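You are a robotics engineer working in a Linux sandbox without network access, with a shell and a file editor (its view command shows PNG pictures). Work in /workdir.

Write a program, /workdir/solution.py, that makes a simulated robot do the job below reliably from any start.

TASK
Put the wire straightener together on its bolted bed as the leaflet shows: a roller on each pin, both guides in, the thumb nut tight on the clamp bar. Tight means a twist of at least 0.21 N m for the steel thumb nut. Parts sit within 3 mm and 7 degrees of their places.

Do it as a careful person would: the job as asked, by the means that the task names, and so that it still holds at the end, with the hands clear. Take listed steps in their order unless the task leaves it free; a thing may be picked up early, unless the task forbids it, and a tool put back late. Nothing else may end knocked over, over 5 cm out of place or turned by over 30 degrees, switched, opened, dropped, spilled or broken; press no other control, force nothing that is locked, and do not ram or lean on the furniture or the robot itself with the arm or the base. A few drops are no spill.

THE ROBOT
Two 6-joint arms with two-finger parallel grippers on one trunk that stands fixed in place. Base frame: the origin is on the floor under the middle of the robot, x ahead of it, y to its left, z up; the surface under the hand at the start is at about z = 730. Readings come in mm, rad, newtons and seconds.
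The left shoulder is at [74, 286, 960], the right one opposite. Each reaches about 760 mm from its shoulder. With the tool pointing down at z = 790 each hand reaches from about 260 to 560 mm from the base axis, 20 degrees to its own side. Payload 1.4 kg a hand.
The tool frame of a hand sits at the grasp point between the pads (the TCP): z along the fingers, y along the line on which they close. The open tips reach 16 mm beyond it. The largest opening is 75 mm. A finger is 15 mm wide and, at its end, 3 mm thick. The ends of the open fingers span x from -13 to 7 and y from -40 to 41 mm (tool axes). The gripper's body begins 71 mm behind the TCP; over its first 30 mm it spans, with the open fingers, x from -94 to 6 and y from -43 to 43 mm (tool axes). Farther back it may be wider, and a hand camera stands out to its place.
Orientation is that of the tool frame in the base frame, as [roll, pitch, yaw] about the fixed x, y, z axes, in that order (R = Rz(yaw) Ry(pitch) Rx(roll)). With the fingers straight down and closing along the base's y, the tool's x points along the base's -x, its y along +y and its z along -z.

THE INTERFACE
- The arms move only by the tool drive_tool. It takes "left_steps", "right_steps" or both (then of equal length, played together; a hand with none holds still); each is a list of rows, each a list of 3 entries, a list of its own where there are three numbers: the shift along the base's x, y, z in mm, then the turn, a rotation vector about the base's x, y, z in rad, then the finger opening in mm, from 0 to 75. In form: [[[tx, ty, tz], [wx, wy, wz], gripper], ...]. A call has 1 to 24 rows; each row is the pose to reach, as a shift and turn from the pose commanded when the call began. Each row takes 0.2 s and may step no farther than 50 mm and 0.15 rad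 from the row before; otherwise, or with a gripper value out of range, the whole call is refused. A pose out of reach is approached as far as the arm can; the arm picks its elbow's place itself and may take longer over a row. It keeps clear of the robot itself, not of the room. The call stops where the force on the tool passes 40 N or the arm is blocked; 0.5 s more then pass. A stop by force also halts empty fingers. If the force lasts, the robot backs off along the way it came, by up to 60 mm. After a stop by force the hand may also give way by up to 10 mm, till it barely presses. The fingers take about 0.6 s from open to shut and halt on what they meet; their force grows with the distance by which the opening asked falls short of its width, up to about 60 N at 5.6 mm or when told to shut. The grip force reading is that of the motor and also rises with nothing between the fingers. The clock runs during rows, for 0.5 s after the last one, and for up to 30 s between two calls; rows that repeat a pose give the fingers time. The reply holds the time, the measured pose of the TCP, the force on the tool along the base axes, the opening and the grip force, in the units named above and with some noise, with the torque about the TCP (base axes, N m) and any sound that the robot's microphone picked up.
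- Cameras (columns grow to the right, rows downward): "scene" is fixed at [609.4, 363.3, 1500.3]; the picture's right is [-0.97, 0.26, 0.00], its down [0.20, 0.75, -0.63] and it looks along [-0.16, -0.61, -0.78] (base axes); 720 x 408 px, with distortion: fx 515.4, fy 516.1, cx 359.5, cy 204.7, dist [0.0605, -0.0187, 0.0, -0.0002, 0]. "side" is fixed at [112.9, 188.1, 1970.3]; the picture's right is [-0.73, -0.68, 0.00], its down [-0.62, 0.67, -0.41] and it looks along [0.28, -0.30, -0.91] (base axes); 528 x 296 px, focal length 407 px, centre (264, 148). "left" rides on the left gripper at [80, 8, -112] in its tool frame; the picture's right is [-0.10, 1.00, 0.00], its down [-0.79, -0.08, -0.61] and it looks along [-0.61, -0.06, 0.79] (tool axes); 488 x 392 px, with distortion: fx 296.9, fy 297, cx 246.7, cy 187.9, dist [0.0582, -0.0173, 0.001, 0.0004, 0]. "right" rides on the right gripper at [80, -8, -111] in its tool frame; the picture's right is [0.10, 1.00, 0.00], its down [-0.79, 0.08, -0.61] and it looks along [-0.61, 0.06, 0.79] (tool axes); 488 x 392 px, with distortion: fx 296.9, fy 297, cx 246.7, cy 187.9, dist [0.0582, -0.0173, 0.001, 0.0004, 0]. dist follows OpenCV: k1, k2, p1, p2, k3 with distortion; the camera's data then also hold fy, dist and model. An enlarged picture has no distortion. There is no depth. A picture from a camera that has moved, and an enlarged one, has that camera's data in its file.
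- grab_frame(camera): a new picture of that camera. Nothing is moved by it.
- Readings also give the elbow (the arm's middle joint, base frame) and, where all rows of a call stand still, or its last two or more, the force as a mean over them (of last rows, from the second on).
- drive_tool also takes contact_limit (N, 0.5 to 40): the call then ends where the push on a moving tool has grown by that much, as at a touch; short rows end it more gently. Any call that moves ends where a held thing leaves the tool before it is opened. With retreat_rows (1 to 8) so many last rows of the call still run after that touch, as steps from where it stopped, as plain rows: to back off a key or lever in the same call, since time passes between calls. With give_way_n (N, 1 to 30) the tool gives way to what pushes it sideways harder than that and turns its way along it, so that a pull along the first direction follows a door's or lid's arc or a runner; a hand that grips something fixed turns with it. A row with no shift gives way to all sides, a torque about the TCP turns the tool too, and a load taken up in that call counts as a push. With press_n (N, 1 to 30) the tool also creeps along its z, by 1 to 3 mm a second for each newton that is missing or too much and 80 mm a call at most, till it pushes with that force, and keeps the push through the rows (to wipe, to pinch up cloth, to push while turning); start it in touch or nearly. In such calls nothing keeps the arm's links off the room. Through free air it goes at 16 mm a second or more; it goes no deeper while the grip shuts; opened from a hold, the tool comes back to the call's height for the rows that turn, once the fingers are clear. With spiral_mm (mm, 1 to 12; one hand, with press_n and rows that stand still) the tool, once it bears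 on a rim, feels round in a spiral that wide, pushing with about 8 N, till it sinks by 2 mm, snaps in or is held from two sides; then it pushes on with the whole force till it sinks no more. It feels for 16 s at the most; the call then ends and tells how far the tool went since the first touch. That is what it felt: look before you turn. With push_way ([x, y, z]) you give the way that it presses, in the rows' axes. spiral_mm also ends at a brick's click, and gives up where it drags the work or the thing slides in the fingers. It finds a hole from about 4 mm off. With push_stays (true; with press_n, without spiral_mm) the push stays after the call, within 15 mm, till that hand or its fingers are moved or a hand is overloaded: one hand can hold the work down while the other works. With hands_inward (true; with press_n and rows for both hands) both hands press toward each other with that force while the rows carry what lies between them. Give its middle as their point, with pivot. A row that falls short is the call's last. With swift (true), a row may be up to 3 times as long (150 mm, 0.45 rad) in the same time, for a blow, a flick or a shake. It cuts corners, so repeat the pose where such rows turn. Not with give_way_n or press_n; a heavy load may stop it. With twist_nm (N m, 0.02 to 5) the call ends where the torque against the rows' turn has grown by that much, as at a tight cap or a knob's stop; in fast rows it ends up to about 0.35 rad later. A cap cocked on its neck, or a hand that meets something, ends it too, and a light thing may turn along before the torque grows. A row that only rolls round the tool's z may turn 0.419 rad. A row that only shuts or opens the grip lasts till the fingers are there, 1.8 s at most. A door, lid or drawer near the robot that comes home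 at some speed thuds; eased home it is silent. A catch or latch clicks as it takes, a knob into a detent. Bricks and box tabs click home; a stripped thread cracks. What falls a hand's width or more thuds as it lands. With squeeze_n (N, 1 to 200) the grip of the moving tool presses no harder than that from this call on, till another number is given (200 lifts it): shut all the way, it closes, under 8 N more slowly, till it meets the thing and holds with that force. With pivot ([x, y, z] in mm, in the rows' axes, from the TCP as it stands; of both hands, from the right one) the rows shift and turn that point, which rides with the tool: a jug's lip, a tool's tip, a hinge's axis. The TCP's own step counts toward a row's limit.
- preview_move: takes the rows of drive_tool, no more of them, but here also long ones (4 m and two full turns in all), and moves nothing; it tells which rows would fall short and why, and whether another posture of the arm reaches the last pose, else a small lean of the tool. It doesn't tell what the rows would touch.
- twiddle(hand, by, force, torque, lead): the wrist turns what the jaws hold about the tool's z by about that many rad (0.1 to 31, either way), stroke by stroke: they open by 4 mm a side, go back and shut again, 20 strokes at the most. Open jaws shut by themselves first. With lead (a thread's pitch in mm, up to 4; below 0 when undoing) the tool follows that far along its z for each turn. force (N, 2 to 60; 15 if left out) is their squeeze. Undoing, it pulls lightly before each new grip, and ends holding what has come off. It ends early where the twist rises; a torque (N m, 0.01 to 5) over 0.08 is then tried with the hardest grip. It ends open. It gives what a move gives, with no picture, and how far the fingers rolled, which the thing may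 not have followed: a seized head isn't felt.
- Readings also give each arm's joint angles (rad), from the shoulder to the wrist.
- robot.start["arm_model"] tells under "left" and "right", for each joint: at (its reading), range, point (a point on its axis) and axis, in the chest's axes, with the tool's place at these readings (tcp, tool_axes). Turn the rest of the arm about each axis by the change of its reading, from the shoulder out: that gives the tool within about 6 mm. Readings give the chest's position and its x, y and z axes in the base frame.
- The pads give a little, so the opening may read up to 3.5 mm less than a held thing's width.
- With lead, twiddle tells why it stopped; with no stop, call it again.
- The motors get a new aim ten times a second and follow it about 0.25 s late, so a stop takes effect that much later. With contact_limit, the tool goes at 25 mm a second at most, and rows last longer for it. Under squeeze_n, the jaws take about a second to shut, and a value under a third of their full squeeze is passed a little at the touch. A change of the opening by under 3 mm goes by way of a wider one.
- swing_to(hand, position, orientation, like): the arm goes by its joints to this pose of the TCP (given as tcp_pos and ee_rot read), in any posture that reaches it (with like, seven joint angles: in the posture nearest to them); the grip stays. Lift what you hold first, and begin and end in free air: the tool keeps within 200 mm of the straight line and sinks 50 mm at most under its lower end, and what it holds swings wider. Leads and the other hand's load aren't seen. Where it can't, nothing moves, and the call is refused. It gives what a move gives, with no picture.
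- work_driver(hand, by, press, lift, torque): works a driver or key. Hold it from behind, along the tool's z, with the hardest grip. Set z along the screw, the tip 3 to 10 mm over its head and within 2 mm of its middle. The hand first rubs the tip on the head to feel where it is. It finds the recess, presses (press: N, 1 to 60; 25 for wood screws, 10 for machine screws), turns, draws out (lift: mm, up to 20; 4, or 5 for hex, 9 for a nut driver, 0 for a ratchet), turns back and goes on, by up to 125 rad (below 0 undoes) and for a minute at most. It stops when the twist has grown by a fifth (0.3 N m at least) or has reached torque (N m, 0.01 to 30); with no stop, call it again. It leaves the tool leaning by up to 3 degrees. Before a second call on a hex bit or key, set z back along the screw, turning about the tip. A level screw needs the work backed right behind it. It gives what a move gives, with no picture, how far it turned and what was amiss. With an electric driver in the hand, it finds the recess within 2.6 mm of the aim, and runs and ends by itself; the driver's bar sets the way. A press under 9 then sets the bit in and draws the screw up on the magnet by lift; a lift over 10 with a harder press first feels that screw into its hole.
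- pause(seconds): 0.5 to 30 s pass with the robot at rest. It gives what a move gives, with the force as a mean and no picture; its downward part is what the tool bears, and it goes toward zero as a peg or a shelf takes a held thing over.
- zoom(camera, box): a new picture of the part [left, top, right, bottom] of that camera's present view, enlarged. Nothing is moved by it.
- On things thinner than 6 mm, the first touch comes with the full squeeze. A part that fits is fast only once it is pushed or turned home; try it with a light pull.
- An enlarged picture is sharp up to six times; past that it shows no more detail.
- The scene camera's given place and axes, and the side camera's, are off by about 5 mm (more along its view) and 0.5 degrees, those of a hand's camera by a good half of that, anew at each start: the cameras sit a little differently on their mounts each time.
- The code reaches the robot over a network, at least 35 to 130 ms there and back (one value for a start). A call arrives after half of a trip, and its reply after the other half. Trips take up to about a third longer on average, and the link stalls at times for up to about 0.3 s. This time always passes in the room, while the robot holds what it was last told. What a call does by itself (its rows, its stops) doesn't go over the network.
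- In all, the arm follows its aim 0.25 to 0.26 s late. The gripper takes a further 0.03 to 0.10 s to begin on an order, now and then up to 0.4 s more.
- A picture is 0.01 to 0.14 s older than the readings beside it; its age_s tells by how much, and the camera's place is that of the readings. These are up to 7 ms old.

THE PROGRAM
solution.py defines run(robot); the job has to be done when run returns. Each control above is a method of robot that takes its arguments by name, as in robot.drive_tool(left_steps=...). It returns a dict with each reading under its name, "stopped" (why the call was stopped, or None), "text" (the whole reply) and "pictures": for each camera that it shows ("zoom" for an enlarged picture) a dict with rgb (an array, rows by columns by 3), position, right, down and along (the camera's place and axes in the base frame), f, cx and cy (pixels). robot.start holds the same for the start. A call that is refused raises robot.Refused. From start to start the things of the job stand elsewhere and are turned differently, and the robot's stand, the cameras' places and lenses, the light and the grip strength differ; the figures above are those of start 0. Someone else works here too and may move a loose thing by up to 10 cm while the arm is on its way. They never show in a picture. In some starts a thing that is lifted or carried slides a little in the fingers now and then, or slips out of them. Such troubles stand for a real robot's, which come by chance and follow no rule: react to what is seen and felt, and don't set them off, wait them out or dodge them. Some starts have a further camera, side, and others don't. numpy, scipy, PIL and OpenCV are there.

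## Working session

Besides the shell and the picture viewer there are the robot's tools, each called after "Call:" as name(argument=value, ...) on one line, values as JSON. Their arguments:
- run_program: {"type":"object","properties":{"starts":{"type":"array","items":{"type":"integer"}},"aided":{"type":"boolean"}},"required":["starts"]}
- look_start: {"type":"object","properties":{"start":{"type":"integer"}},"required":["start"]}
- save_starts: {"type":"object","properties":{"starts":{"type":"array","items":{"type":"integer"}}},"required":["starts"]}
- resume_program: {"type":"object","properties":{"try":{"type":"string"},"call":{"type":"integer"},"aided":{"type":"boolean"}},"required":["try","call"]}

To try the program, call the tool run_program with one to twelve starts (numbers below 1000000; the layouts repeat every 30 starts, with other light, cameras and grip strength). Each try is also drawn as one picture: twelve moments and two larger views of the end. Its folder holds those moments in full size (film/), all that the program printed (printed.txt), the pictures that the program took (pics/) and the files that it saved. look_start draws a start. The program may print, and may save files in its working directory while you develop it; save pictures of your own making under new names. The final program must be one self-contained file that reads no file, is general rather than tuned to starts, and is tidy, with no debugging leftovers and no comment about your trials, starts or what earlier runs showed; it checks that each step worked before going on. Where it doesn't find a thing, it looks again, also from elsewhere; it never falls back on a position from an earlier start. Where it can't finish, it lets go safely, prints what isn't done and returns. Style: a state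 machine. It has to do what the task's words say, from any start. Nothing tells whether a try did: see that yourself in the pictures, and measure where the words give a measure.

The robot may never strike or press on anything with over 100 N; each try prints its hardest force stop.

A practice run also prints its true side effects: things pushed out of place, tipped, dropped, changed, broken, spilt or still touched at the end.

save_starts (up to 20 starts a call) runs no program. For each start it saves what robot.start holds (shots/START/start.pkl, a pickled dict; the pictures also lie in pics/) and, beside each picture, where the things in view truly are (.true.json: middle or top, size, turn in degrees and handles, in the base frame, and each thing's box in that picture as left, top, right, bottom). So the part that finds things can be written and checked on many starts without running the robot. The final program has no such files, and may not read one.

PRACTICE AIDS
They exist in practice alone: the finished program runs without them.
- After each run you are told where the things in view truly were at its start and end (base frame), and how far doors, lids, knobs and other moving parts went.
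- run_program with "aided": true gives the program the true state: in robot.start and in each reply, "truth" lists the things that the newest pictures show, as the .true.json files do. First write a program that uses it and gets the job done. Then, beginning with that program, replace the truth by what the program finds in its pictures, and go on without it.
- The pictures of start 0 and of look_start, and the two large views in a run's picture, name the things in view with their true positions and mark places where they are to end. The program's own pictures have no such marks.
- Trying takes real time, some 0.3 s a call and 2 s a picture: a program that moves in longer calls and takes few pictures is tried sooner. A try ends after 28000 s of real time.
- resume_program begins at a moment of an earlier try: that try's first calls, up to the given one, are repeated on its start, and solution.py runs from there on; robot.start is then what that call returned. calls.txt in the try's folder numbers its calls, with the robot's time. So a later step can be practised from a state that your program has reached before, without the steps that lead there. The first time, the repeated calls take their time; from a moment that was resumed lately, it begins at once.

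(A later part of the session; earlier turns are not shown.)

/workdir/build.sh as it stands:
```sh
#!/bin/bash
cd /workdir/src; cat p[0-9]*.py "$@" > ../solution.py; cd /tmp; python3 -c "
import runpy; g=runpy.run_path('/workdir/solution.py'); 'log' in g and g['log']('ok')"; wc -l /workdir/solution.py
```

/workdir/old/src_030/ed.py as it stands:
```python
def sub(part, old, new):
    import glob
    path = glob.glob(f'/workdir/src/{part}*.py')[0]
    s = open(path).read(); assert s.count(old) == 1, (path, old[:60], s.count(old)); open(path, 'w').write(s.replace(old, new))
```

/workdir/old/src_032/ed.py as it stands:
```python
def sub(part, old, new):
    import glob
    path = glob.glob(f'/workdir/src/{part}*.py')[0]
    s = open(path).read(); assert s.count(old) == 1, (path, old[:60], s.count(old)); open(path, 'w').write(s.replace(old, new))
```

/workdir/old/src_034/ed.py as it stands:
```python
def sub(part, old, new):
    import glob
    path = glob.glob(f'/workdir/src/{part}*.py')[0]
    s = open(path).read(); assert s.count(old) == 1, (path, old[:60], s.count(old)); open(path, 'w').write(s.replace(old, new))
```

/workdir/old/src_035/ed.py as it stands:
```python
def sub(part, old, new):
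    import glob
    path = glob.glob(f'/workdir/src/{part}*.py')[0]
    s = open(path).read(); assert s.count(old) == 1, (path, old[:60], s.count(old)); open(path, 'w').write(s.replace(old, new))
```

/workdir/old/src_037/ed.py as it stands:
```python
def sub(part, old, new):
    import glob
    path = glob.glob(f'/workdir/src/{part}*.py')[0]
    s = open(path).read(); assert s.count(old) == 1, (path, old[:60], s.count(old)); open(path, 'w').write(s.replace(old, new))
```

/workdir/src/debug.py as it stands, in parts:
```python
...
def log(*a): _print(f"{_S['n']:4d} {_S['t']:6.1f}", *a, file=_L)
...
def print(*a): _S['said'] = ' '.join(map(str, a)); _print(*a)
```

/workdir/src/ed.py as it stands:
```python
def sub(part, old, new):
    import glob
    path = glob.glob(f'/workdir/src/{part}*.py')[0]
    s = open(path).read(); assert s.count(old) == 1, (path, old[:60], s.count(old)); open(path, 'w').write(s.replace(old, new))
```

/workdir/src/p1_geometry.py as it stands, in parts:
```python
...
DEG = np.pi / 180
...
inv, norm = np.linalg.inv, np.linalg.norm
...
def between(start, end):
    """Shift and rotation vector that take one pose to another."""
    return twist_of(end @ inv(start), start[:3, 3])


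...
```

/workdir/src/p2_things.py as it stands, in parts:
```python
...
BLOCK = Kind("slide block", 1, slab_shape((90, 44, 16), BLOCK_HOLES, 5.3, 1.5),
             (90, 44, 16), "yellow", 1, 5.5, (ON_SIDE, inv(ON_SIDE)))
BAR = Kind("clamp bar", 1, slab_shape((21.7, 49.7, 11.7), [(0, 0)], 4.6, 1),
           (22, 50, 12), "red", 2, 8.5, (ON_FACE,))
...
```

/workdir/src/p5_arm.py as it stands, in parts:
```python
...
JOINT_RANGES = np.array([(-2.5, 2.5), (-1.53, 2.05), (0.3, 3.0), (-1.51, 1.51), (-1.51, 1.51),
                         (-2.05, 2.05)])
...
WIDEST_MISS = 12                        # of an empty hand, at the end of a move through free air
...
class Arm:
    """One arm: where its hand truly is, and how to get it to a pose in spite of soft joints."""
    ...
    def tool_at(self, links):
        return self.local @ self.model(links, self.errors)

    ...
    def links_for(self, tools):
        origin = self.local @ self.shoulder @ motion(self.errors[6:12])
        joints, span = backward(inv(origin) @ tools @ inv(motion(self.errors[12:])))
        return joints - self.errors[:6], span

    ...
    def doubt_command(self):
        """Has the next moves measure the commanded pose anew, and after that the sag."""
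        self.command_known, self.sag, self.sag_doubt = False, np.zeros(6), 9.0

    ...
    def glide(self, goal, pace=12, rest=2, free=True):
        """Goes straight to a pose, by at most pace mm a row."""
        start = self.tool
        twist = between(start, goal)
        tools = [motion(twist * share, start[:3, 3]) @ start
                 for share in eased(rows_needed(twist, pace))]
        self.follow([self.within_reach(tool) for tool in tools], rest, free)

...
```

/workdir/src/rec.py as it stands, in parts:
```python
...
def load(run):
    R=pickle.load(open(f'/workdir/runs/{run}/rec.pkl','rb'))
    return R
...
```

```bash
cd /workdir; awk '$1>=632 && $1<=650' runs/030_start14/log.txt | grep -v BOTH | cut -c1-190 | head -30; python3 - <<'EOF'
import pickle,numpy as np
np.set_printoptions(precision=1,suppress=True,linewidth=200)
try:
    M=pickle.load(open('/workdir/runs/030_start14/moves.pkl','rb'))
    for m in M:
        if 630<=m['n']<=642: print(m['n'],m['side'],'tgt',np.degrees(m['targets'][-1]),'end',np.degrees(m['end_links']),'sag',np.degrees(m['sag']))
except Exception as e: print(e)
EOF
```

```text
 633 1118.9   travel r (-190.8 -344.5 221.1 yaw 159 lean 35.0) miss [-0.5 -1.2 1.8 | 0.0 0.4 -0.5] F [1.9 0.6 0.4] gap 74.6
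 634 1118.9   CONFIRMED gui -21,-422,17 0.72;truth [ -30.3 -419.9   18. ] yaw 50 tilt 0
 634 1118.9 CHOOSE cpu 202
 634 1118.9   PLAN guide right cost 15.4 width 18 pick (-19.9 -414.2 35.2 yaw 80 lean 56.0) place (-175.3 -5.3 36.6 yaw -135 lean 55.7) STOPOVER
 634 1118.9 APPROACH cpu 203
 635 1126.3   travel r (-34.7 -338.7 87.1 yaw 80 lean 56.0) miss [21.8 4.4 -7.1 | 1.9 -2.8 2.7] F [ 0.8  0.  -0.4] gap 26.8
 636 1126.3   locate guide pic 637 score 0.61 [-1.6 1.2 1.4 | 0.1 0.2 2.4] (-22.9 -420.5 18.0 yaw -128 lean 0.3)
 636 1126.3    truth [ -30.3 -419.9   18. ] yaw 50 tilt 0
 636 1126.3 GRASP cpu 204
 637 1129.0   glide r (-21.9 -413.2 56.7 yaw 83 lean 55.4) miss [-6.6 -0.8 -0.2 | -0.1 0.3 -0.7] F [-1.6 -0.9  0.1] gap 26.8
 638 1129.0   locate guide pic 639 score 0.58 [0.4 -0.0 0.1 | 0.0 0.2 0.8] (-22.5 -420.6 18.1 yaw 53 lean 0.5)
 639 1130.3   glide r (-21.5 -413.5 52.9 yaw 84 lean 54.8) miss [-3.7 -1.3 0.2 | -0.6 0.7 -0.5] F [ 1.2 -0.4  1.7] gap 26.8
 640 1131.5   glide r (-21.5 -413.5 52.9 yaw 84 lean 54.8) miss [-2.5 -0.4 -2.1 | -0.2 0.3 -0.2] F [ 5.4  0.6 -0.7] gap 26.8
 641 1132.7   glide r (-21.5 -413.5 52.9 yaw 84 lean 54.8) miss [-0.0 0.2 0.7 | 0.1 -0.1 0.1] F [ 5.3  0.8 -1.3] gap 26.8
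 642 1134.5   glide r (-21.5 -413.3 36.8 yaw 84 lean 54.7) miss [-0.6 -0.1 1.2 | -0.1 -0.4 0.0] F [-2.9 -0.5  1.2] gap 26.8
 643 1135.6   fingers 0 -> 17.5 51.9 N, hand moved [0.8 -0.0 -0.2 | -0.0 0.0 -0.0]
 644 1137.4   glide r (-21.5 -413.2 107.8 yaw 84 lean 55.4) miss [-0.2 2.2 -2.1 | 0.5 0.1 0.2] F [-1.  -0.8 -1.3] gap 17.5
 644 1137.4 CARRY cpu 204
 646 1145.4   travel r (-175.0 -5.2 107.8 yaw -136 lean 55.1) miss [0.4 -0.0 -3.3 | -0.7 0.9 -0.7] F [ 2.2  1.1 -1.3] gap 17.5
 646 1145.4 SET_DOWN cpu 204
 647 1145.4   HOLD guide pic 648 sups 0.69/19 0.69/19 0.69/20 0.42/4 change [0.9 0.0 -0.4 | 0.5 0.2 -0.1] now (-171.4 -0.5 84.2 yaw -166 lean 1.3) truth [-179.    -3.8   83. ] yaw -168 tilt 
 648 1147.5   glide r (-174.3 -4.8 46.4 yaw -136 lean 55.3) miss [0.5 -0.3 -0.7 | -0.1 -0.0 -0.0] F [0.1 0.2 1.2] gap 17.5
 650 1150.7   fingers 30.492917218520326 -> 30.4 0.0 N, hand moved [-0.1 0.2 -0.3 | 0.0 -0.0 0.1]
630 right tgt [ -3.2  23.5  99.7  35.5 -22.1  48.3] end [ -3.   23.8  99.2  35.5 -21.9  48.2] sag [ 0.   0.5 -1.1  0.5  0.1  0.1]
632 right tgt [ -9.2  -9.9 124.4  30.4  -7.6  14.3] end [ -9.3  -9.7 123.6  31.4  -7.9  14.6] sag [-0.1  0.2 -0.8  0.5 -0.1  0.2]
634 right tgt [  6.3  72.8  35.6  93.3 -54.1 122.2] end [  6.3  73.3  34.5  86.9 -53.4 117.1] sag [-0.   0.1 -0.1 -0.3  0.2 -0. ]
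636 right tgt [ -2.3  68.8  49.3  68.6 -56.4 103.7] end [ -2.4  67.9  51.4  68.5 -56.4 104.7] sag [ 0.  -0.4  0.9  1.2 -0.4  1.5]
638 right tgt [ -2.5  68.3  51.   66.2 -55.9 102. ] end [ -2.5  68.8  50.3  67.8 -56.4 103. ] sag [ 0.1  0.3 -0.3  1.2 -0.4  0.8]
639 right tgt [ -2.5  68.3  51.   66.2 -55.9 102. ] end [ -2.5  68.4  51.4  66.3 -56.1 102.4] sag [ 0.1  0.  -0.   0.4 -0.1  0.3]
640 right tgt [ -2.5  68.3  51.   66.2 -55.9 102. ] end [ -2.5  68.   51.4  65.8 -55.8 101.8] sag [ 0.1 -0.  -0.2  0.3  0.   0.1]
641 right tgt [ -2.5  69.9  51.4  64.1 -55.8 101.9] end [ -2.5  69.1  52.8  63.2 -55.9 101.9] sag [ 0.1  0.1 -0.4  0.5 -0.   0.2]
```

```bash
cd /workdir/src; python3 - <<'EOF'
from ed import sub
sub('p5', '''        links = np.vstack([self.links, self.links_for(np.array(tools))[0]])
        rows =''', '''        margin = 0 if self.command_known else 3 * DEG
        limits = (JOINT_RANGES + (margin, -margin)).T
        links = np.vstack([self.links, np.clip(self.links_for(np.array(tools))[0], *limits)])
        self.target = self.tool_at(links[-1])
        rows =''')
sub('p5', '''        margin = 0 if self.command_known else 3 * DEG
        aims = np.clip(aims, *(JOINT_RANGES + (margin, -margin)).T)
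''', '''        aims = np.clip(aims, *limits)
''')
sub('p5', '''            self.arrive(ends[1])

    def arrive(self, goal):
        """Sees to it that the empty hand has got to a pose in free air."""
        for _ in range(3):
            if norm(between(self.tool, goal)[:3]) < WIDEST_MISS:
                self.command_known = True
                return
            self.doubt_command()
            self.glide(goal)
''', '''            self.arrive()

    def arrive(self):
        """Sees to it that the empty hand has got to its target in free air."""
        for _ in range(3):
            if norm(between(self.tool, self.target)[:3]) < WIDEST_MISS:
                self.command_known = True
                return
            self.doubt_command()
            self.glide(self.target)
''')
sub('p5', '''        self.trail = []                 # the commands''', '''        self.target = None              # where it was last sent, as far as its joints allow
        self.trail = []                 # the commands''')
sub('p7', '''nut.at)[:3]) > 7:''', '''nut.at)[:3]) > WIDEST_MISS:''')
EOF
sed -n '/def doubt_command/,/def glide/p' p5*.py; sed -n 110,135p p6*.py
```

```text
    def doubt_command(self):
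        """Has the next moves measure the commanded pose anew, and after that the sag."""
        self.command_known, self.sag, self.sag_doubt = False, np.zeros(6), 9.0

    def drive(self, aims, **options):
        """Drives through poses as the motors read them. Tells whether it got to the last one."""
        rows = in_steps([self.command, *aims], 48, 0.145)
        for batch in (rows[first:first + 24] for first in range(0, len(rows), 24)):
            twists = [between(self.command, row) for row in batch]
            steps = [[twist[:3].tolist(), twist[3:].tolist(), self.opening] for twist in twists]
            self.reply = self.robot.drive_tool(**{self.side + "_steps": steps}, **options)
            self.note(self.reading_in(self.reply))
            if self.reply["stopped"] or "out of reach" in self.reply["text"]:
                self.command = self.reading_in(self.reply)
                self.doubt_command()
                self.trail += batch[:np.argmin([pose_gap(self.command, row) for row in batch])]
                return False
            self.command, self.trail = batch[-1], self.trail[-60:] + batch
        return True

    def send(self, aims):
        """Drives through poses. Where the arm cannot go on, it goes a little way back."""
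        if self.drive(aims):
            return
        stopped, trail, way = self.reply["stopped"], self.trail, []
        while trail and not stopped and (not way or pose_gap(self.command, way[-1]) < 25):
            way.append(trail.pop())
        self.drive(way)
        self.trail = trail
        raise Setback(stopped or f"the {self.side} arm falls short")

    def follow(self, tools, rest=2, free=True):
        """Takes the hand through poses, one to a row. Each joint is aimed as far ahead as its
        friction holds it back; in free air its sag is learnt from where it stops."""
        margin = 0 if self.command_known else 3 * DEG
        limits = (JOINT_RANGES + (margin, -margin)).T
        links = np.vstack([self.links, np.clip(self.links_for(np.array(tools))[0], *limits)])
        self.target = self.tool_at(links[-1])
        rows = np.arange(1, len(links))
        heading = links[np.minimum(rows + 1, rows[-1])] - links[np.maximum(rows - 6, 0)]
        heading = np.clip(heading / (0.08 * DEG), -1, 1)
        aims = links[1:] + self.sag + heading * FRICTION
        aims[:, 0] += heading[:, 0] * YAW_PLAY + (1 - abs(heading[:, 0])) * self.slack
        aims = np.clip(aims, *limits)
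        self.send(forward(np.vstack([aims] + [aims[-1:]] * rest)))
        if free and not self.command_known:
            self.command = forward(aims[-1] + self.links - links[-1])
        elif free:
            self.sag_doubt += 0.2 + abs(links[-1] - links[0]).max() / (15 * DEG)
            gain = self.sag_doubt / (self.sag_doubt + 1)
            self.sag += gain * np.clip(links[-1] - self.links, -0.03, 0.03)
            self.sag_doubt *= 1 - gain

    def glide(self, goal, pace=12, rest=2, free=True):

def strain(arm, tools):
    """A cost for how awkward each pose is for an arm; infinite where it is out of reach."""
    links, span = arm.links_for(tools)
    room = np.minimum(links - JOINT_RANGES[:, 0], JOINT_RANGES[:, 1] - links).min(-1)
    tilt = np.arctan2(-tools[..., 2, 0], -tools[..., 2, 2])
    spare = LONGEST_SPAN - 3 - span
    apart = elbow_room(arm, tools) - ARMS_APART
    camera_out = norm((tools @ CAMERA_TIP.T)[..., :2, :] - arm.shoulder[:2, 3:], axis=-2).min(-1)
    cost = ((np.maximum(0, span - 480) / 22) ** 2 + 6 * np.exp(-np.maximum(spare, 0) / 3)
            + 2 * np.exp(-np.maximum(room, 0) / (5 * DEG)) + ((tilt - 12 * DEG) / (28 * DEG)) ** 2
            + 0.3 * links[..., 5] ** 2 + links[..., 4] ** 2
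            + 4 * np.exp(-np.maximum(apart, 0) / 15))
    for tool in arm.shunned:
        cost += 3 * np.exp(-(((tools - tool)[..., :3, :] / (0.3, 0.3, 0.3, 60)) ** 2).sum((-2, -1)))
    unable = (spare < 0) | (room < 2.5 * DEG) | (apart < 0) | (tools[..., 2, 2] > -0.45)
    return np.where(unable | (camera_out < SHOULDER_ROOM), np.inf, cost)


def effort(arm, tools, opening, solids, lift=0):
    """The cost of working at each pose, from which the hand has to rise by lift."""
    cost = np.maximum(strain(arm, tools), strain(arm, shift(0, 0, lift) @ tools))
    able = np.isfinite(cost)
    if able.any():
        _, first, same = np.unique(tools[able].round(3) + 0.0, axis=0, return_index=True,
                                   return_inverse=True)
```

```bash
cd /workdir/src; cat x_drop.py x_drop1.py x_cap.py; cat ../dev/sum.sh
```

```text
CAP = 1000
def arrange_drops(job, drops, seed=0):
    """drops: indices of the carries in which the part is let fall"""
    rng = np.random.default_rng(int(abs(job.robot.start['left_tcp_pos'][0]) * 10) + seed)
    c0, s0, count = Job.carry, Arm.send, collections.Counter()
    def carry(self):
        seat = self.next_seat; count[seat] += 1
        if count[seat] > 1 or seat not in drops: return c0(self)
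        def send(arm, aims, **k):
            Arm.send = s0
            cut = int(len(aims) * rng.uniform(0.15, 0.85)); log('  X DROP at row', cut, 'of', len(aims))
            rows = list(aims[:cut + 2]); steps = []
            if len(rows) > 24: s0(arm, rows[:-24]); rows = rows[-24:]
            for i, row in enumerate(rows):
                t = between(arm.command, row); steps.append([t[:3].tolist(), t[3:].tolist(), 0 if i < len(rows) - 3 else self.plan.width + 9])
            try: arm.reply = arm.robot.drive_tool(**{arm.side + '_steps': steps})
            except arm.robot.Refused as e: log('  X refused', e); raise Setback('refused')
            arm.command = rows[-1]; arm.note(arm.reading_in(arm.reply)); arm.set_fingers(0)
            raise Setback('the held thing left the tool (test)')
        Arm.send = send
        return c0(self)
    Job.carry = carry
    r0 = Job.survey
    def survey(self):
        r = r0(self)
        for k in self.fallen: log('  X truth', *_true(self, k.name))
        return r
    Job.survey = survey
def prepare(job):
    pins = [s for s in job.seats if s.kind is PIN and not s.host]
    guides = [s for s in job.seats if s.kind is GUIDE]
    job.seats = pins + guides
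    job.tight = True
    s0 = Job.survey
    def survey(self):
        r = s0(self)
        racked = [t for t in self.loose if t.kind is PIN and upright(t.pose) and t.at[2] > 26 and not on_bed(t.at)]
        self.spare = getattr(self, 'spare', None) or [t.at for t in sorted(racked, key=lambda t: t.at[0])[:2]]
        for t in racked:
            if min(norm(t.at - p) for p in self.spare) < 10: t.kind = SPARE
        return r
    global SPARE
    SPARE = copy.copy(PIN); SPARE.name = 'spare'
    PIN.count = 5
    n0 = Job.note_finds
    Job.survey = survey
    arrange_drops(job, [pins[0], pins[2], *guides])
    Job.inspect = lambda self: State.FINISH

CAP = 640
#!/bin/bash
for r in /workdir/runs/$1_*; do echo "== $(basename $r) $(tail -1 $r/log.txt)"; echo -n "twist: "; grep "  NUT" $r/log.txt | tail -3 | awk '{printf "%s(z%s) ", $8, $6}'; grep DEPTH $r/log.txt | awk '{k=$4; t=$6; n++; if (t>m[k]) m[k]=t} END {printf " depth looks %d, most misses ", n; for (k in m) printf "%s:%d ", k, m[k]; print ""}'; grep -E "SETBACK|STOPOVER|CONFIRMED .|TEXT|SHOVE|TOPPLE|SEARCH|False truth" $r/log.txt | cut -c1-190; done
```

```bash
cd /workdir/src; cat > x_slip.py <<'EOF'
CAP = 520
def prepare(job):
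    count = collections.Counter(); d0 = Arm.drive
    def drive(arm, aims, **o):
        st = _S['state']; kind = job.plan.thing.kind if job.plan.thing else None
        if st == 'carry' and kind is BLOCK and len(aims) > 6:
            count['b'] += 1
            if count['b'] == 1: log('  X weak grip'); o = o | dict(squeeze_n=1)
        if st == 'carry' and kind is BAR and len(aims) > 6:
            count['c'] += 1
            if count['c'] == 1: log('  X halt'); o = o | dict(contact_limit=0.5)
        if st == 'tighten' and arm.opening == 0 and len(aims) > 6:
            count['t'] += 1
            if count['t'] == 2: log('  X halt'); o = o | dict(contact_limit=0.5)
        return d0(arm, aims, **o)
    Arm.drive = drive
    a0 = Arm.arrive
    def arrive(arm):
        log('  ARRIVE', arm.side, arm.command_known, f'{norm(between(arm.tool, arm.target)[:3]):.1f}', 'sag', arm.sag / DEG); a0(arm)
    Arm.arrive = arrive
EOF
cd ..; ./build.sh debug.py x_slip.py
```

```text
2812 /workdir/solution.py
```

Call:
run_program(starts=[27,19], aided=true)

```text
start 27: the program ran to its end; ended at 755 s after 382 calls; force stops 0; side effects: none; picture: runs/043_start27/film.png
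truly, at the start (base frame, mm): slide block middle [503.0, 178.0, 738.0], turned -164.0 degrees; axle pin middle [397.0, -191.0, 763.0], turned -94.0 degrees; grooved roller middle [448.0, -372.0, 737.0], turned 18.0 degrees; axle pin middle [435.0, -193.0, 763.0], turned -94.0 degrees; grooved roller middle [573.0, -276.0, 737.0], turned 157.0 degrees; axle pin middle [473.0, -196.0, 763.0], turned -94.0 degrees; grooved roller middle [322.0, -160.0, 737.0], turned 51.0 degrees; axle pin middle [511.0, -198.0, 763.0], turned -94.0 degrees; grooved roller middle [267.0, -228.0, 737.0], turned 161.0 degrees; axle pin middle [549.0, -200.0, 763.0], turned -94.0 degrees; grooved roller middle [302.0, -331.0, 737.0], turned 71.0 degrees; wire guide middle [183.0, -45.0, 748.0], turned 136.0 degrees; wire guide middle [343.0, -6.0, 748.0], turned -74.0 degrees; clamp bar middle [268.0, 6.0, 736.0], turned 170.0 degrees; steel thumb nut middle [320.0, -389.0, 737.0], turned -113.0 degrees; copper reel middle [340.0, 295.0, 740.0], turned -90.0 degrees
truly, at the end (base frame, mm): slide block middle [473.0, -20.0, 748.0], turned -90.0 degrees; axle pin middle [397.0, -191.0, 763.0], turned -94.0 degrees; grooved roller middle [448.0, -372.0, 737.0], turned 18.0 degrees; axle pin middle [435.0, -193.0, 763.0], turned -94.0 degrees; grooved roller middle [573.0, -276.0, 737.0], turned 157.0 degrees; axle pin middle [473.0, -196.0, 763.0], turned -94.0 degrees; grooved roller middle [322.0, -160.0, 737.0], turned 51.0 degrees; axle pin middle [511.0, -198.0, 763.0], turned -94.0 degrees; grooved roller middle [267.0, -228.0, 737.0], turned 161.0 degrees; axle pin middle [549.0, -200.0, 763.0], turned -94.0 degrees; grooved roller middle [302.0, -331.0, 737.0], turned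 71.0 degrees; wire guide middle [183.0, -45.0, 748.0], turned 136.0 degrees; wire guide middle [343.0, -6.0, 748.0], turned -74.0 degrees; clamp bar middle [508.0, -20.0, 762.0], turned -89.0 degrees; steel thumb nut middle [508.0, -20.0, 775.0], turned 50.0 degrees; brown reel box inner wall middle [218.0, 530.0, 731.0], turned to -0.0 degrees (shut 90.0, open 0.0)
truly, parts that move: brown reel box inner wall turns from 90 (shut) to 0 (open) degrees: -0 at the start, -0 to -0 on the way, -0 at the end; brown reel box front wall turns from 90 (shut) to 0 (open) degrees: -0 at the start, -0 to -0 on the way, -0 at the end
Setback in CARRY: stopped in row 5 (right hand): the held thing left the tool; the commanded pose is now the measured one
Setback in SET_DOWN: the slide block slipped out
Setback in CARRY: stopped in row 2 (right hand): the force on the tool changed by as much as was asked; the commanded pose now lies on the row's line, as far along as the tool got
Setback in GRASP: the thumb nut is not where it was
Setback in TIGHTEN: stopped in row 2 (right hand): the force on the tool changed by as much as was asked; the commanded pose now lies on the row's line, as far along as the tool got
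time cap
Not done: a pin is not in its place.
Not done: a pin is not in its place.
Not done: a pin is not in its place.
Not done: a pin is not in its place.
Not done: a pin is not in its place.
Not done: a roller is not in its place.
Not done: a roller is not in its place.
Not done: a roller is not in its place.
Not done: a roller is not in its place.
Not done: a roller is not in its place.
Not done: a guide is not in its place.
Not done: a guide is not in its place.

start 19: the program ran to its end; ended at 537 s after 204 calls; force stops 0; side effects: none; picture: runs/043_start19/film.png
truly, at the start (base frame, mm): slide block middle [294.0, 131.0, 738.0], turned 104.0 degrees; axle pin middle [288.0, -179.0, 763.0], turned -97.0 degrees; grooved roller middle [311.0, -358.0, 737.0], turned -59.0 degrees; axle pin middle [326.0, -184.0, 763.0], turned -97.0 degrees; grooved roller middle [585.0, -166.0, 737.0], turned -39.0 degrees; axle pin middle [364.0, -189.0, 763.0], turned -97.0 degrees; grooved roller middle [467.0, -320.0, 737.0], turned 75.0 degrees; axle pin middle [401.0, -194.0, 763.0], turned -97.0 degrees; grooved roller middle [219.0, -337.0, 737.0], turned 23.0 degrees; axle pin middle [439.0, -199.0, 763.0], turned -97.0 degrees; grooved roller middle [558.0, -316.0, 737.0], turned 116.0 degrees; wire guide middle [315.0, -127.0, 748.0], turned 126.0 degrees; wire guide middle [423.0, 121.0, 748.0], turned -55.0 degrees; clamp bar middle [299.0, 9.0, 736.0], turned -50.0 degrees; steel thumb nut middle [187.0, -264.0, 737.0], turned 109.0 degrees; pin rack middle [364.0, -189.0, 743.0], turned -97.0 degrees
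truly, at the end (base frame, mm): slide block middle [478.0, -53.0, 759.0], turned 107.0 degrees; axle pin middle [288.0, -179.0, 763.0], turned -97.0 degrees; grooved roller middle [311.0, -358.0, 737.0], turned -59.0 degrees; axle pin middle [326.0, -184.0, 763.0], turned -97.0 degrees; grooved roller middle [585.0, -166.0, 737.0], turned -39.0 degrees; axle pin middle [364.0, -189.0, 763.0], turned -97.0 degrees; grooved roller middle [467.0, -320.0, 737.0], turned 75.0 degrees; axle pin middle [401.0, -194.0, 763.0], turned -97.0 degrees; grooved roller middle [219.0, -337.0, 737.0], turned 23.0 degrees; axle pin middle [439.0, -199.0, 763.0], turned -97.0 degrees; grooved roller middle [558.0, -316.0, 737.0], turned 116.0 degrees; wire guide middle [331.0, -81.0, 748.0], turned 135.0 degrees; wire guide middle [423.0, 121.0, 748.0], turned -55.0 degrees; clamp bar middle [299.0, 9.0, 736.0], turned -50.0 degrees; steel thumb nut middle [187.0, -264.0, 737.0], turned 109.0 degrees; brown reel box inner wall middle [218.0, 530.0, 731.0], turned to -0.0 degrees (shut 90.0, open 0.0)
truly, parts that move: brown reel box inner wall turns from 90 (shut) to 0 (open) degrees: -0 at the start, -0 to -0 on the way, -0 at the end
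Setback in INSERT: the slide block slipped out
Setback in RECOVER: stopped in row 2 (left hand): the held thing left the tool; the commanded pose is now the measured one
Setback in GRASP: the fingers missed the slide block
Setback in CARRY: stopped in row 7 (right hand): the held thing left the tool; the commanded pose is now the measured one
time cap
Not done: a slide block is not in its place.
Not done: a clamp bar is not in its place.
Not done: a thumb nut is not in its place.
Not done: a pin is not in its place.
Not done: a pin is not in its place.
Not done: a pin is not in its place.
Not done: a pin is not in its place.
Not done: a pin is not in its place.
Not done: a roller is not in its place.
Not done: a roller is not in its place.
Not done: a roller is not in its place.
Not done: a roller is not in its place.
Not done: a roller is not in its place.
Not done: a guide is not in its place.
Not done: a guide is not in its place.
Not done: the thumb nut is not tight.
```

```bash
cd /workdir; for s in 27 19; do echo == $s; grep -E "ARRIVE|  X |SETBACK|STOPPED|^ *[0-9]+ +[0-9.]+ [A-Z_]+ cpu|PLAN|CONFIRMED" runs/043_start$s/log.txt | grep -v "CHOOSE" | awk '$1>36' | cut -c1-150 | head -90; done
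```

```text
== 27
  37   81.3 GRASP cpu 15
  43   90.1 CARRY cpu 15
  43   90.1   X weak grip
  44   91.5   STOPPED stopped in row 5 (right hand): the held thing left the tool; the commanded pose is now the measured one
  44   91.5   SETBACK Setback in CARRY: stopped in row 5 (right hand): the held thing left the tool; the commanded pose is now the measured one truth 
  44   91.5 RECOVER cpu 15
  45   92.8   PLAN slide block right cost 6.4 width 17 pick (34.2 200.6 29.5 yaw -165 lean 49.8) place (-169.7 151.1 24.7 yaw -105 lean 49.7) STOPOVER
  45   92.8 CARRY cpu 16
  46   97.7 SET_DOWN cpu 16
  46   97.7   SETBACK Setback in SET_DOWN: the slide block slipped out truth [ 23.2 189.4   8. ] yaw 167 tilt 0
  46   97.7 RECOVER cpu 16
  48  100.2 SURVEY cpu 16
  49  105.5   ARRIVE right False 1.9 sag [0. 0. 0. 0. 0. 0.]
  50  110.5   ARRIVE left True 3.0 sag [-0.  -0.3  0.1 -0.1  0.2  0.8]
  55  110.5 CONFIRM cpu 24
  56  121.2   ARRIVE right True 2.6 sag [-0.5 -0.1 -0.4  0.2  0.2 -0.2]
  57  124.8   ARRIVE left True 2.9 sag [-0.  -0.2  0.3 -0.2 -0.1  0.5]
  59  129.2   ARRIVE left True 0.7 sag [-0.1 -0.2  0.3 -0.3  0.2  0.3]
  60  129.2   CONFIRMED blo 23,189,6 0.74;truth [ 23.2 189.4   8. ] yaw 167 tilt 0
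  60  129.2   PLAN slide block left cost 5.4 width 44 pick (23.6 188.3 25.6 yaw 167 lean 5.0) place (-139.0 120.3 27.2 yaw -165 lean 5.2) STOPOVER
  60  129.2 APPROACH cpu 29
  61  136.6   ARRIVE left True 1.9 sag [-0.2 -0.3  0.7 -0.7  0.3  0.3]
  62  136.6 GRASP cpu 29
  68  144.7 CARRY cpu 29
  69  147.5 SET_DOWN cpu 29
  75  156.2   PLAN slide block right cost 3.3 width 44 pick (-139.9 120.0 27.5 yaw -165 lean 10.0) place (2.9 0.1 45.5 yaw -90 lean 10.0) seat
  75  156.2 APPROACH cpu 30
  77  163.1   ARRIVE left True 1.1 sag [-0.2 -0.1  0.1 -0.2  0.1  0.1]
  78  168.6   ARRIVE right True 5.0 sag [-0.1 -0.5  0.6 -0.1 -0.   0.2]
  79  168.6 GRASP cpu 30
  86  178.4 CARRY cpu 30
  88  182.8 INSERT cpu 30
  98  196.4 INSERT cpu 31
 108  208.9 INSERT cpu 31
 118  221.3 INSERT cpu 32
 127  229.4 LOWER cpu 32
 129  231.0 RELEASE cpu 32
 132  235.2 CHECK cpu 32
 134  235.2   PLAN clamp bar right cost 1.1 width 22 pick (-202.8 23.8 20.8 yaw -100 lean 20.0) place (36.3 0.0 48.8 yaw -180 lean 20.0) seat
 134  235.2 APPROACH cpu 33
 135  239.0   ARRIVE right True 2.7 sag [-0.1 -0.6  0.3  0.1  0.   0.2]
 136  239.0 GRASP cpu 33
 142  247.5 CARRY cpu 33
 142  247.5   X halt
 143  248.6   STOPPED stopped in row 2 (right hand): the force on the tool changed by as much as was asked; the commanded pose now lies on the row's l
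 143  248.6   SETBACK Setback in CARRY: stopped in row 2 (right hand): the force on the tool changed by as much as was asked; the commanded pose now l
 143  248.6 RECOVER cpu 33
 144  249.8   PLAN clamp bar right cost 2.8 width 22 pick (-203.8 26.2 22.5 yaw -100 lean 20.1) place (-169.7 119.0 21.5 yaw -75 lean 20.1) STOPOVER
 144  249.8 CARRY cpu 35
 145  253.5 SET_DOWN cpu 35
 151  263.4   PLAN clamp bar left cost 1.4 width 22 pick (-170.7 122.5 20.8 yaw 105 lean 25.0) place (35.4 0.0 48.8 yaw 180 lean 25.0) seat
 151  263.4 APPROACH cpu 35
 153  270.4   ARRIVE right False 2.7 sag [0. 0. 0. 0. 0. 0.]
 155  279.2   ARRIVE left True 1.8 sag [-0.2  0.1 -0.5  0.5 -0.1  0.3]
 156  279.2 GRASP cpu 35
 163  288.7 CARRY cpu 35
 165  293.1 INSERT cpu 35
 172  299.9 LOWER_BAR cpu 36
 175  304.4 RELEASE cpu 36
 178  308.5 CHECK cpu 36
 180  308.5   PLAN thumb nut right cost 1.4 width 29 pick (-151.3 -368.5 22.4 yaw 90 lean 25.0) place (36.0 -1.7 72.5 yaw -140 lean 24.9) seat
 180  308.5 APPROACH cpu 36
 182  318.5   ARRIVE left True 2.8 sag [-0.2 -0.  -0.2  0.  -0.3  0.3]
 183  323.1   ARRIVE right True 2.1 sag [-0.4 -0.5  0.1 -0.1  0.1 -0.5]
 184  323.1 GRASP cpu 37
 186  325.4   SETBACK Setback in GRASP: the thumb nut is not where it was truth [ -65.  -389.4    7. ] yaw -113 tilt 0
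 186  325.4 RECOVER cpu 37
 189  329.6 SURVEY cpu 37
 190  334.6   ARRIVE right True 1.3 sag [-0.3 -0.1  0.   0.   0.2 -0.3]
 191  339.7   ARRIVE left True 1.9 sag [-0.3  0.2 -0.2  0.1  0.3  0.8]
 196  339.7 CONFIRM cpu 47
 197  355.9   ARRIVE left True 4.5 sag [-0.1 -0.2 -0.   0.8 -0.2  0.1]
 198  359.6   ARRIVE right True 1.2 sag [-0.3 -0.4  0.2 -0.3  0.2 -0.3]
 200  362.4   ARRIVE right True 1.1 sag [-0.1 -0.5  0.2 -0.1  0.1 -0.2]
 201  362.4   CONFIRMED nut -64,-395,6 0.78;truth [ -65.  -389.4    7. ] yaw -113 tilt 0
 201  362.4   PLAN thumb nut right cost 3.5 width 29 pick (-63.8 -389.3 20.3 yaw 90 lean 40.0) place (33.1 -1.8 71.7 yaw -160 lean 40.0) seat
 201  362.4 APPROACH cpu 49
 202  368.3   ARRIVE right True 1.2 sag [-0.  -0.4  0.3 -0.2 -0.2 -0. ]
 203  368.3 GRASP cpu 49
 209  377.2 CARRY cpu 49
 212  387.9 INSERT cpu 49
 219  394.9 THREAD cpu 50
 222  403.9 RELEASE cpu 50
 225  407.6 CHECK cpu 50
 227  407.6 TIGHTEN cpu 50
 229  416.4   ARRIVE right True 1.7 sag [ 0.1 -0.5  0.4 -0.5  0.  -0.3]
 243  441.4   X halt
 244  442.4   STOPPED stopped in row 2 (right hand): the force on the tool changed by as much as was asked; the commanded pose now lies on the row's l
 244  442.4   SETBACK Setback in TIGHTEN: stopped in row 2 (right hand): the force on the tool changed by as much as was asked; the commanded pose now
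 244  442.4   PLAN thumb nut right cost 0.0 width 30 pick (37.3 -0.4 66.3 yaw -148 lean 15.0) place (37.3 -0.4 60.2 yaw -148 lean 15.0) seat
== 19
  37   78.1   ARRIVE left True 1.2 sag [ 0.  -0.2  0.5 -0.2  0.2  0.4]
  38   78.1 GRASP cpu 18
  45   87.2 CARRY cpu 18
  45   87.2   X weak grip
  48   96.9 INSERT cpu 18
  58  112.2 INSERT cpu 19
  58  112.2   SETBACK Setback in INSERT: the slide block slipped out truth [ 5.2 45.2 69. ] yaw -180 tilt 90
  58  112.2 RECOVER cpu 19
  61  115.0   STOPPED stopped in row 2 (left hand): the held thing left the tool; the commanded pose is now the measured one
  61  115.0   SETBACK Setback in RECOVER: stopped in row 2 (left hand): the held thing left the tool; the commanded pose is now the measured one truth
  61  115.0 RECOVER cpu 19
  64  118.4 SURVEY cpu 19
  65  123.5   ARRIVE left False 1.8 sag [0. 0. 0. 0. 0. 0.]
  66  125.7   ARRIVE right True 4.2 sag [-0.1 -0.1  0.2  0.3 -0.1 -0.2]
  73  125.7 CONFIRM cpu 34
  74  146.3   ARRIVE left True 1.6 sag [-0.   0.6 -0.3  0.2 -0.2 -0.4]
  75  150.3   ARRIVE right True 1.4 sag [-0.2 -0.3  0.7 -0.3  0.4 -0.3]
  77  154.6   ARRIVE right True 1.8 sag [ 0.1  0.2 -0.1  0.4  0.2 -0.2]
  78  154.6   CONFIRMED blo~ 11,-9,33 0.64;truth [10.9  0.2 30. ] yaw 100 tilt 159
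  78  154.6   PLAN slide block right cost 8.3 width 50 pick (15.3 -29.0 64.3 yaw -77 lean 35.0) place (14.0 -23.7 53.0 yaw -105 lean 45.9) seat
  78  154.6 APPROACH cpu 51
  79  174.2   ARRIVE right True 1.2 sag [ 0.2  0.3 -0.5  0.7  0.1 -0.2]
  80  174.2 GRASP cpu 51
  87  182.5   SETBACK Setback in GRASP: the fingers missed the slide block truth [ 2.8 -1.8 23. ] yaw 90 tilt 174
  87  182.5 RECOVER cpu 51
  90  186.1 SURVEY cpu 51
  92  192.4   ARRIVE right True 3.2 sag [ 0.2  0.2 -0.2  0.2  0.2 -0. ]
  93  197.4   ARRIVE left True 2.8 sag [ 0.2  0.   0.2 -0.   0.1 -0. ]
 100  197.4 CONFIRM cpu 65
 101  216.9   ARRIVE left True 0.6 sag [ 0.3  0.3 -0.1  0.3 -0.1 -0.2]
 102  221.2   ARRIVE right True 2.6 sag [-0.  -0.2  0.5 -0.3  0.3 -0.1]
 104  225.5   ARRIVE right True 2.5 sag [ 0.   0.2 -0.6  0.7  0.5 -0.2]
 105  225.5   CONFIRMED blo 3,-11,24 0.69;truth [ 2.8 -1.8 23. ] yaw 90 tilt 174
 105  225.5   PLAN slide block right cost 4.2 width 44 pick (3.0 -19.9 48.9 yaw -90 lean 15.0) place (2.4 -11.3 49.7 yaw -90 lean 21.0) seat
 105  225.5 APPROACH cpu 76
 106  239.0   ARRIVE right True 0.6 sag [ 0.1  0.4 -1.   1.1  0.3 -0.2]
 107  239.0 GRASP cpu 77
 114  247.5 CARRY cpu 77
 116  249.1 INSERT cpu 77
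 118  251.1   PLAN slide block right cost 2.6 width 45 pick (3.2 -21.5 49.8 yaw -89 lean 21.3) place (2.3 -13.5 49.6 yaw -89 lean 27.2) seat
 118  251.1 CARRY cpu 77
 120  252.7 INSERT cpu 77
 122  254.5   PLAN slide block right cost 3.5 width 45 pick (3.2 -25.8 49.5 yaw -89 lean 36.5) place (2.4 -17.8 49.0 yaw -88 lean 42.4) seat
 122  254.5 CARRY cpu 77
 123  256.6   STOPPED stopped in row 7 (right hand): the held thing left the tool; the commanded pose is now the measured one
 123  256.6   SETBACK Setback in CARRY: stopped in row 7 (right hand): the held thing left the tool; the commanded pose is now the measured one truth 
 123  256.6 RECOVER cpu 77
 125  259.0 SURVEY cpu 77
 126  264.4   ARRIVE right False 0.6 sag [0. 0. 0. 0. 0. 0.]
 127  269.4   ARRIVE left True 1.1 sag [ 0.1 -0.3  0.5 -0.2  0.4 -0.7]
 134  269.4 CONFIRM cpu 93
 135  290.9   ARRIVE left True 2.6 sag [ 0.2  0.3 -0.2  0.1  0.2 -0.8]
 136  294.9   ARRIVE right True 1.7 sag [-0.   0.2  0.1 -0.1  0.1  0.1]
 138  299.3   ARRIVE right True 3.1 sag [ 0.1  0.2 -0.6  0.6  0.1  0.1]
 139  299.3   CONFIRMED blo~ 6,-34,28 0.72;truth [  7.7 -23.8  29. ] yaw 107 tilt 170
 139  299.3   PLAN guide right cost 1.5 width 10 pick (-154.5 -106.3 38.3 yaw -144 lean 5.0) place (-139.3 -59.2 38.4 yaw -135 lean 5.1) STOPOVER
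 139  299.3 APPROACH cpu 255
 140  332.0   ARRIVE right True 1.0 sag [-0.   0.3 -0.5  0.5  0.2  0.1]
 141  332.0 GRASP cpu 255
 147  340.3 CARRY cpu 255
 148  341.9 SET_DOWN cpu 255
 154  350.3   PLAN guide right cost 1.3 width 10 pick (-139.9 -59.9 38.8 yaw -135 lean 10.0) place (-139.9 -59.9 38.8 yaw -135 lean 10.0) STOPOVER
 154  350.3 APPROACH cpu 382
 155  381.9   ARRIVE right True 1.1 sag [ 0.1  0.2 -0.2  0.3  0.1 -0. ]
 156  381.9 GRASP cpu 382
 162  390.2 CARRY cpu 382
 163  391.6 SET_DOWN cpu 382
 169  400.0   PLAN guide right cost 1.3 width 10 pick (-139.9 -59.9 38.8 yaw -135 lean 10.0) place (-139.9 -59.9 38.8 yaw -135 lean 10.0) STOPOVER
 169  400.0 APPROACH cpu 509
 170  431.4   ARRIVE right True 1.4 sag [ 0.2  0.3 -0.5  0.3  0.   0.3]
 171  431.4 GRASP cpu 509
 177  439.6 CARRY cpu 509
 178  441.0 SET_DOWN cpu 509
 184  449.4   PLAN guide right cost 1.3 width 10 pick (-139.9 -59.9 38.8 yaw -135 lean 10.0) place (-139.9 -59.9 38.8 yaw -135 lean 10.0) STOPOVER
 184  449.4 APPROACH cpu 632
 185  480.8   ARRIVE right True 1.7 sag [ 0.   0.2 -0.2  0.3  0.2  0. ]
 186  480.8 GRASP cpu 632
 192  489.0 CARRY cpu 632
 193  490.5 SET_DOWN cpu 632
 199  498.8   PLAN guide right cost 1.3 width 10 pick (-139.9 -59.9 38.8 yaw -135 lean 10.0) place (-139.9 -59.9 38.8 yaw -135 lean 10.0) STOPOVER
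 199  498.8 APPROACH cpu 766
 200  530.2   ARRIVE right True 1.9 sag [ 0.   0.1 -0.3  0.3  0.2  0.1]
 201  530.2 FINISH cpu 766
 204  537.0   ARRIVE right True 1.3 sag [-0.1 -0.   0.   0.1  0.8 -0.1]
 204  537.0 END cpu 766
```

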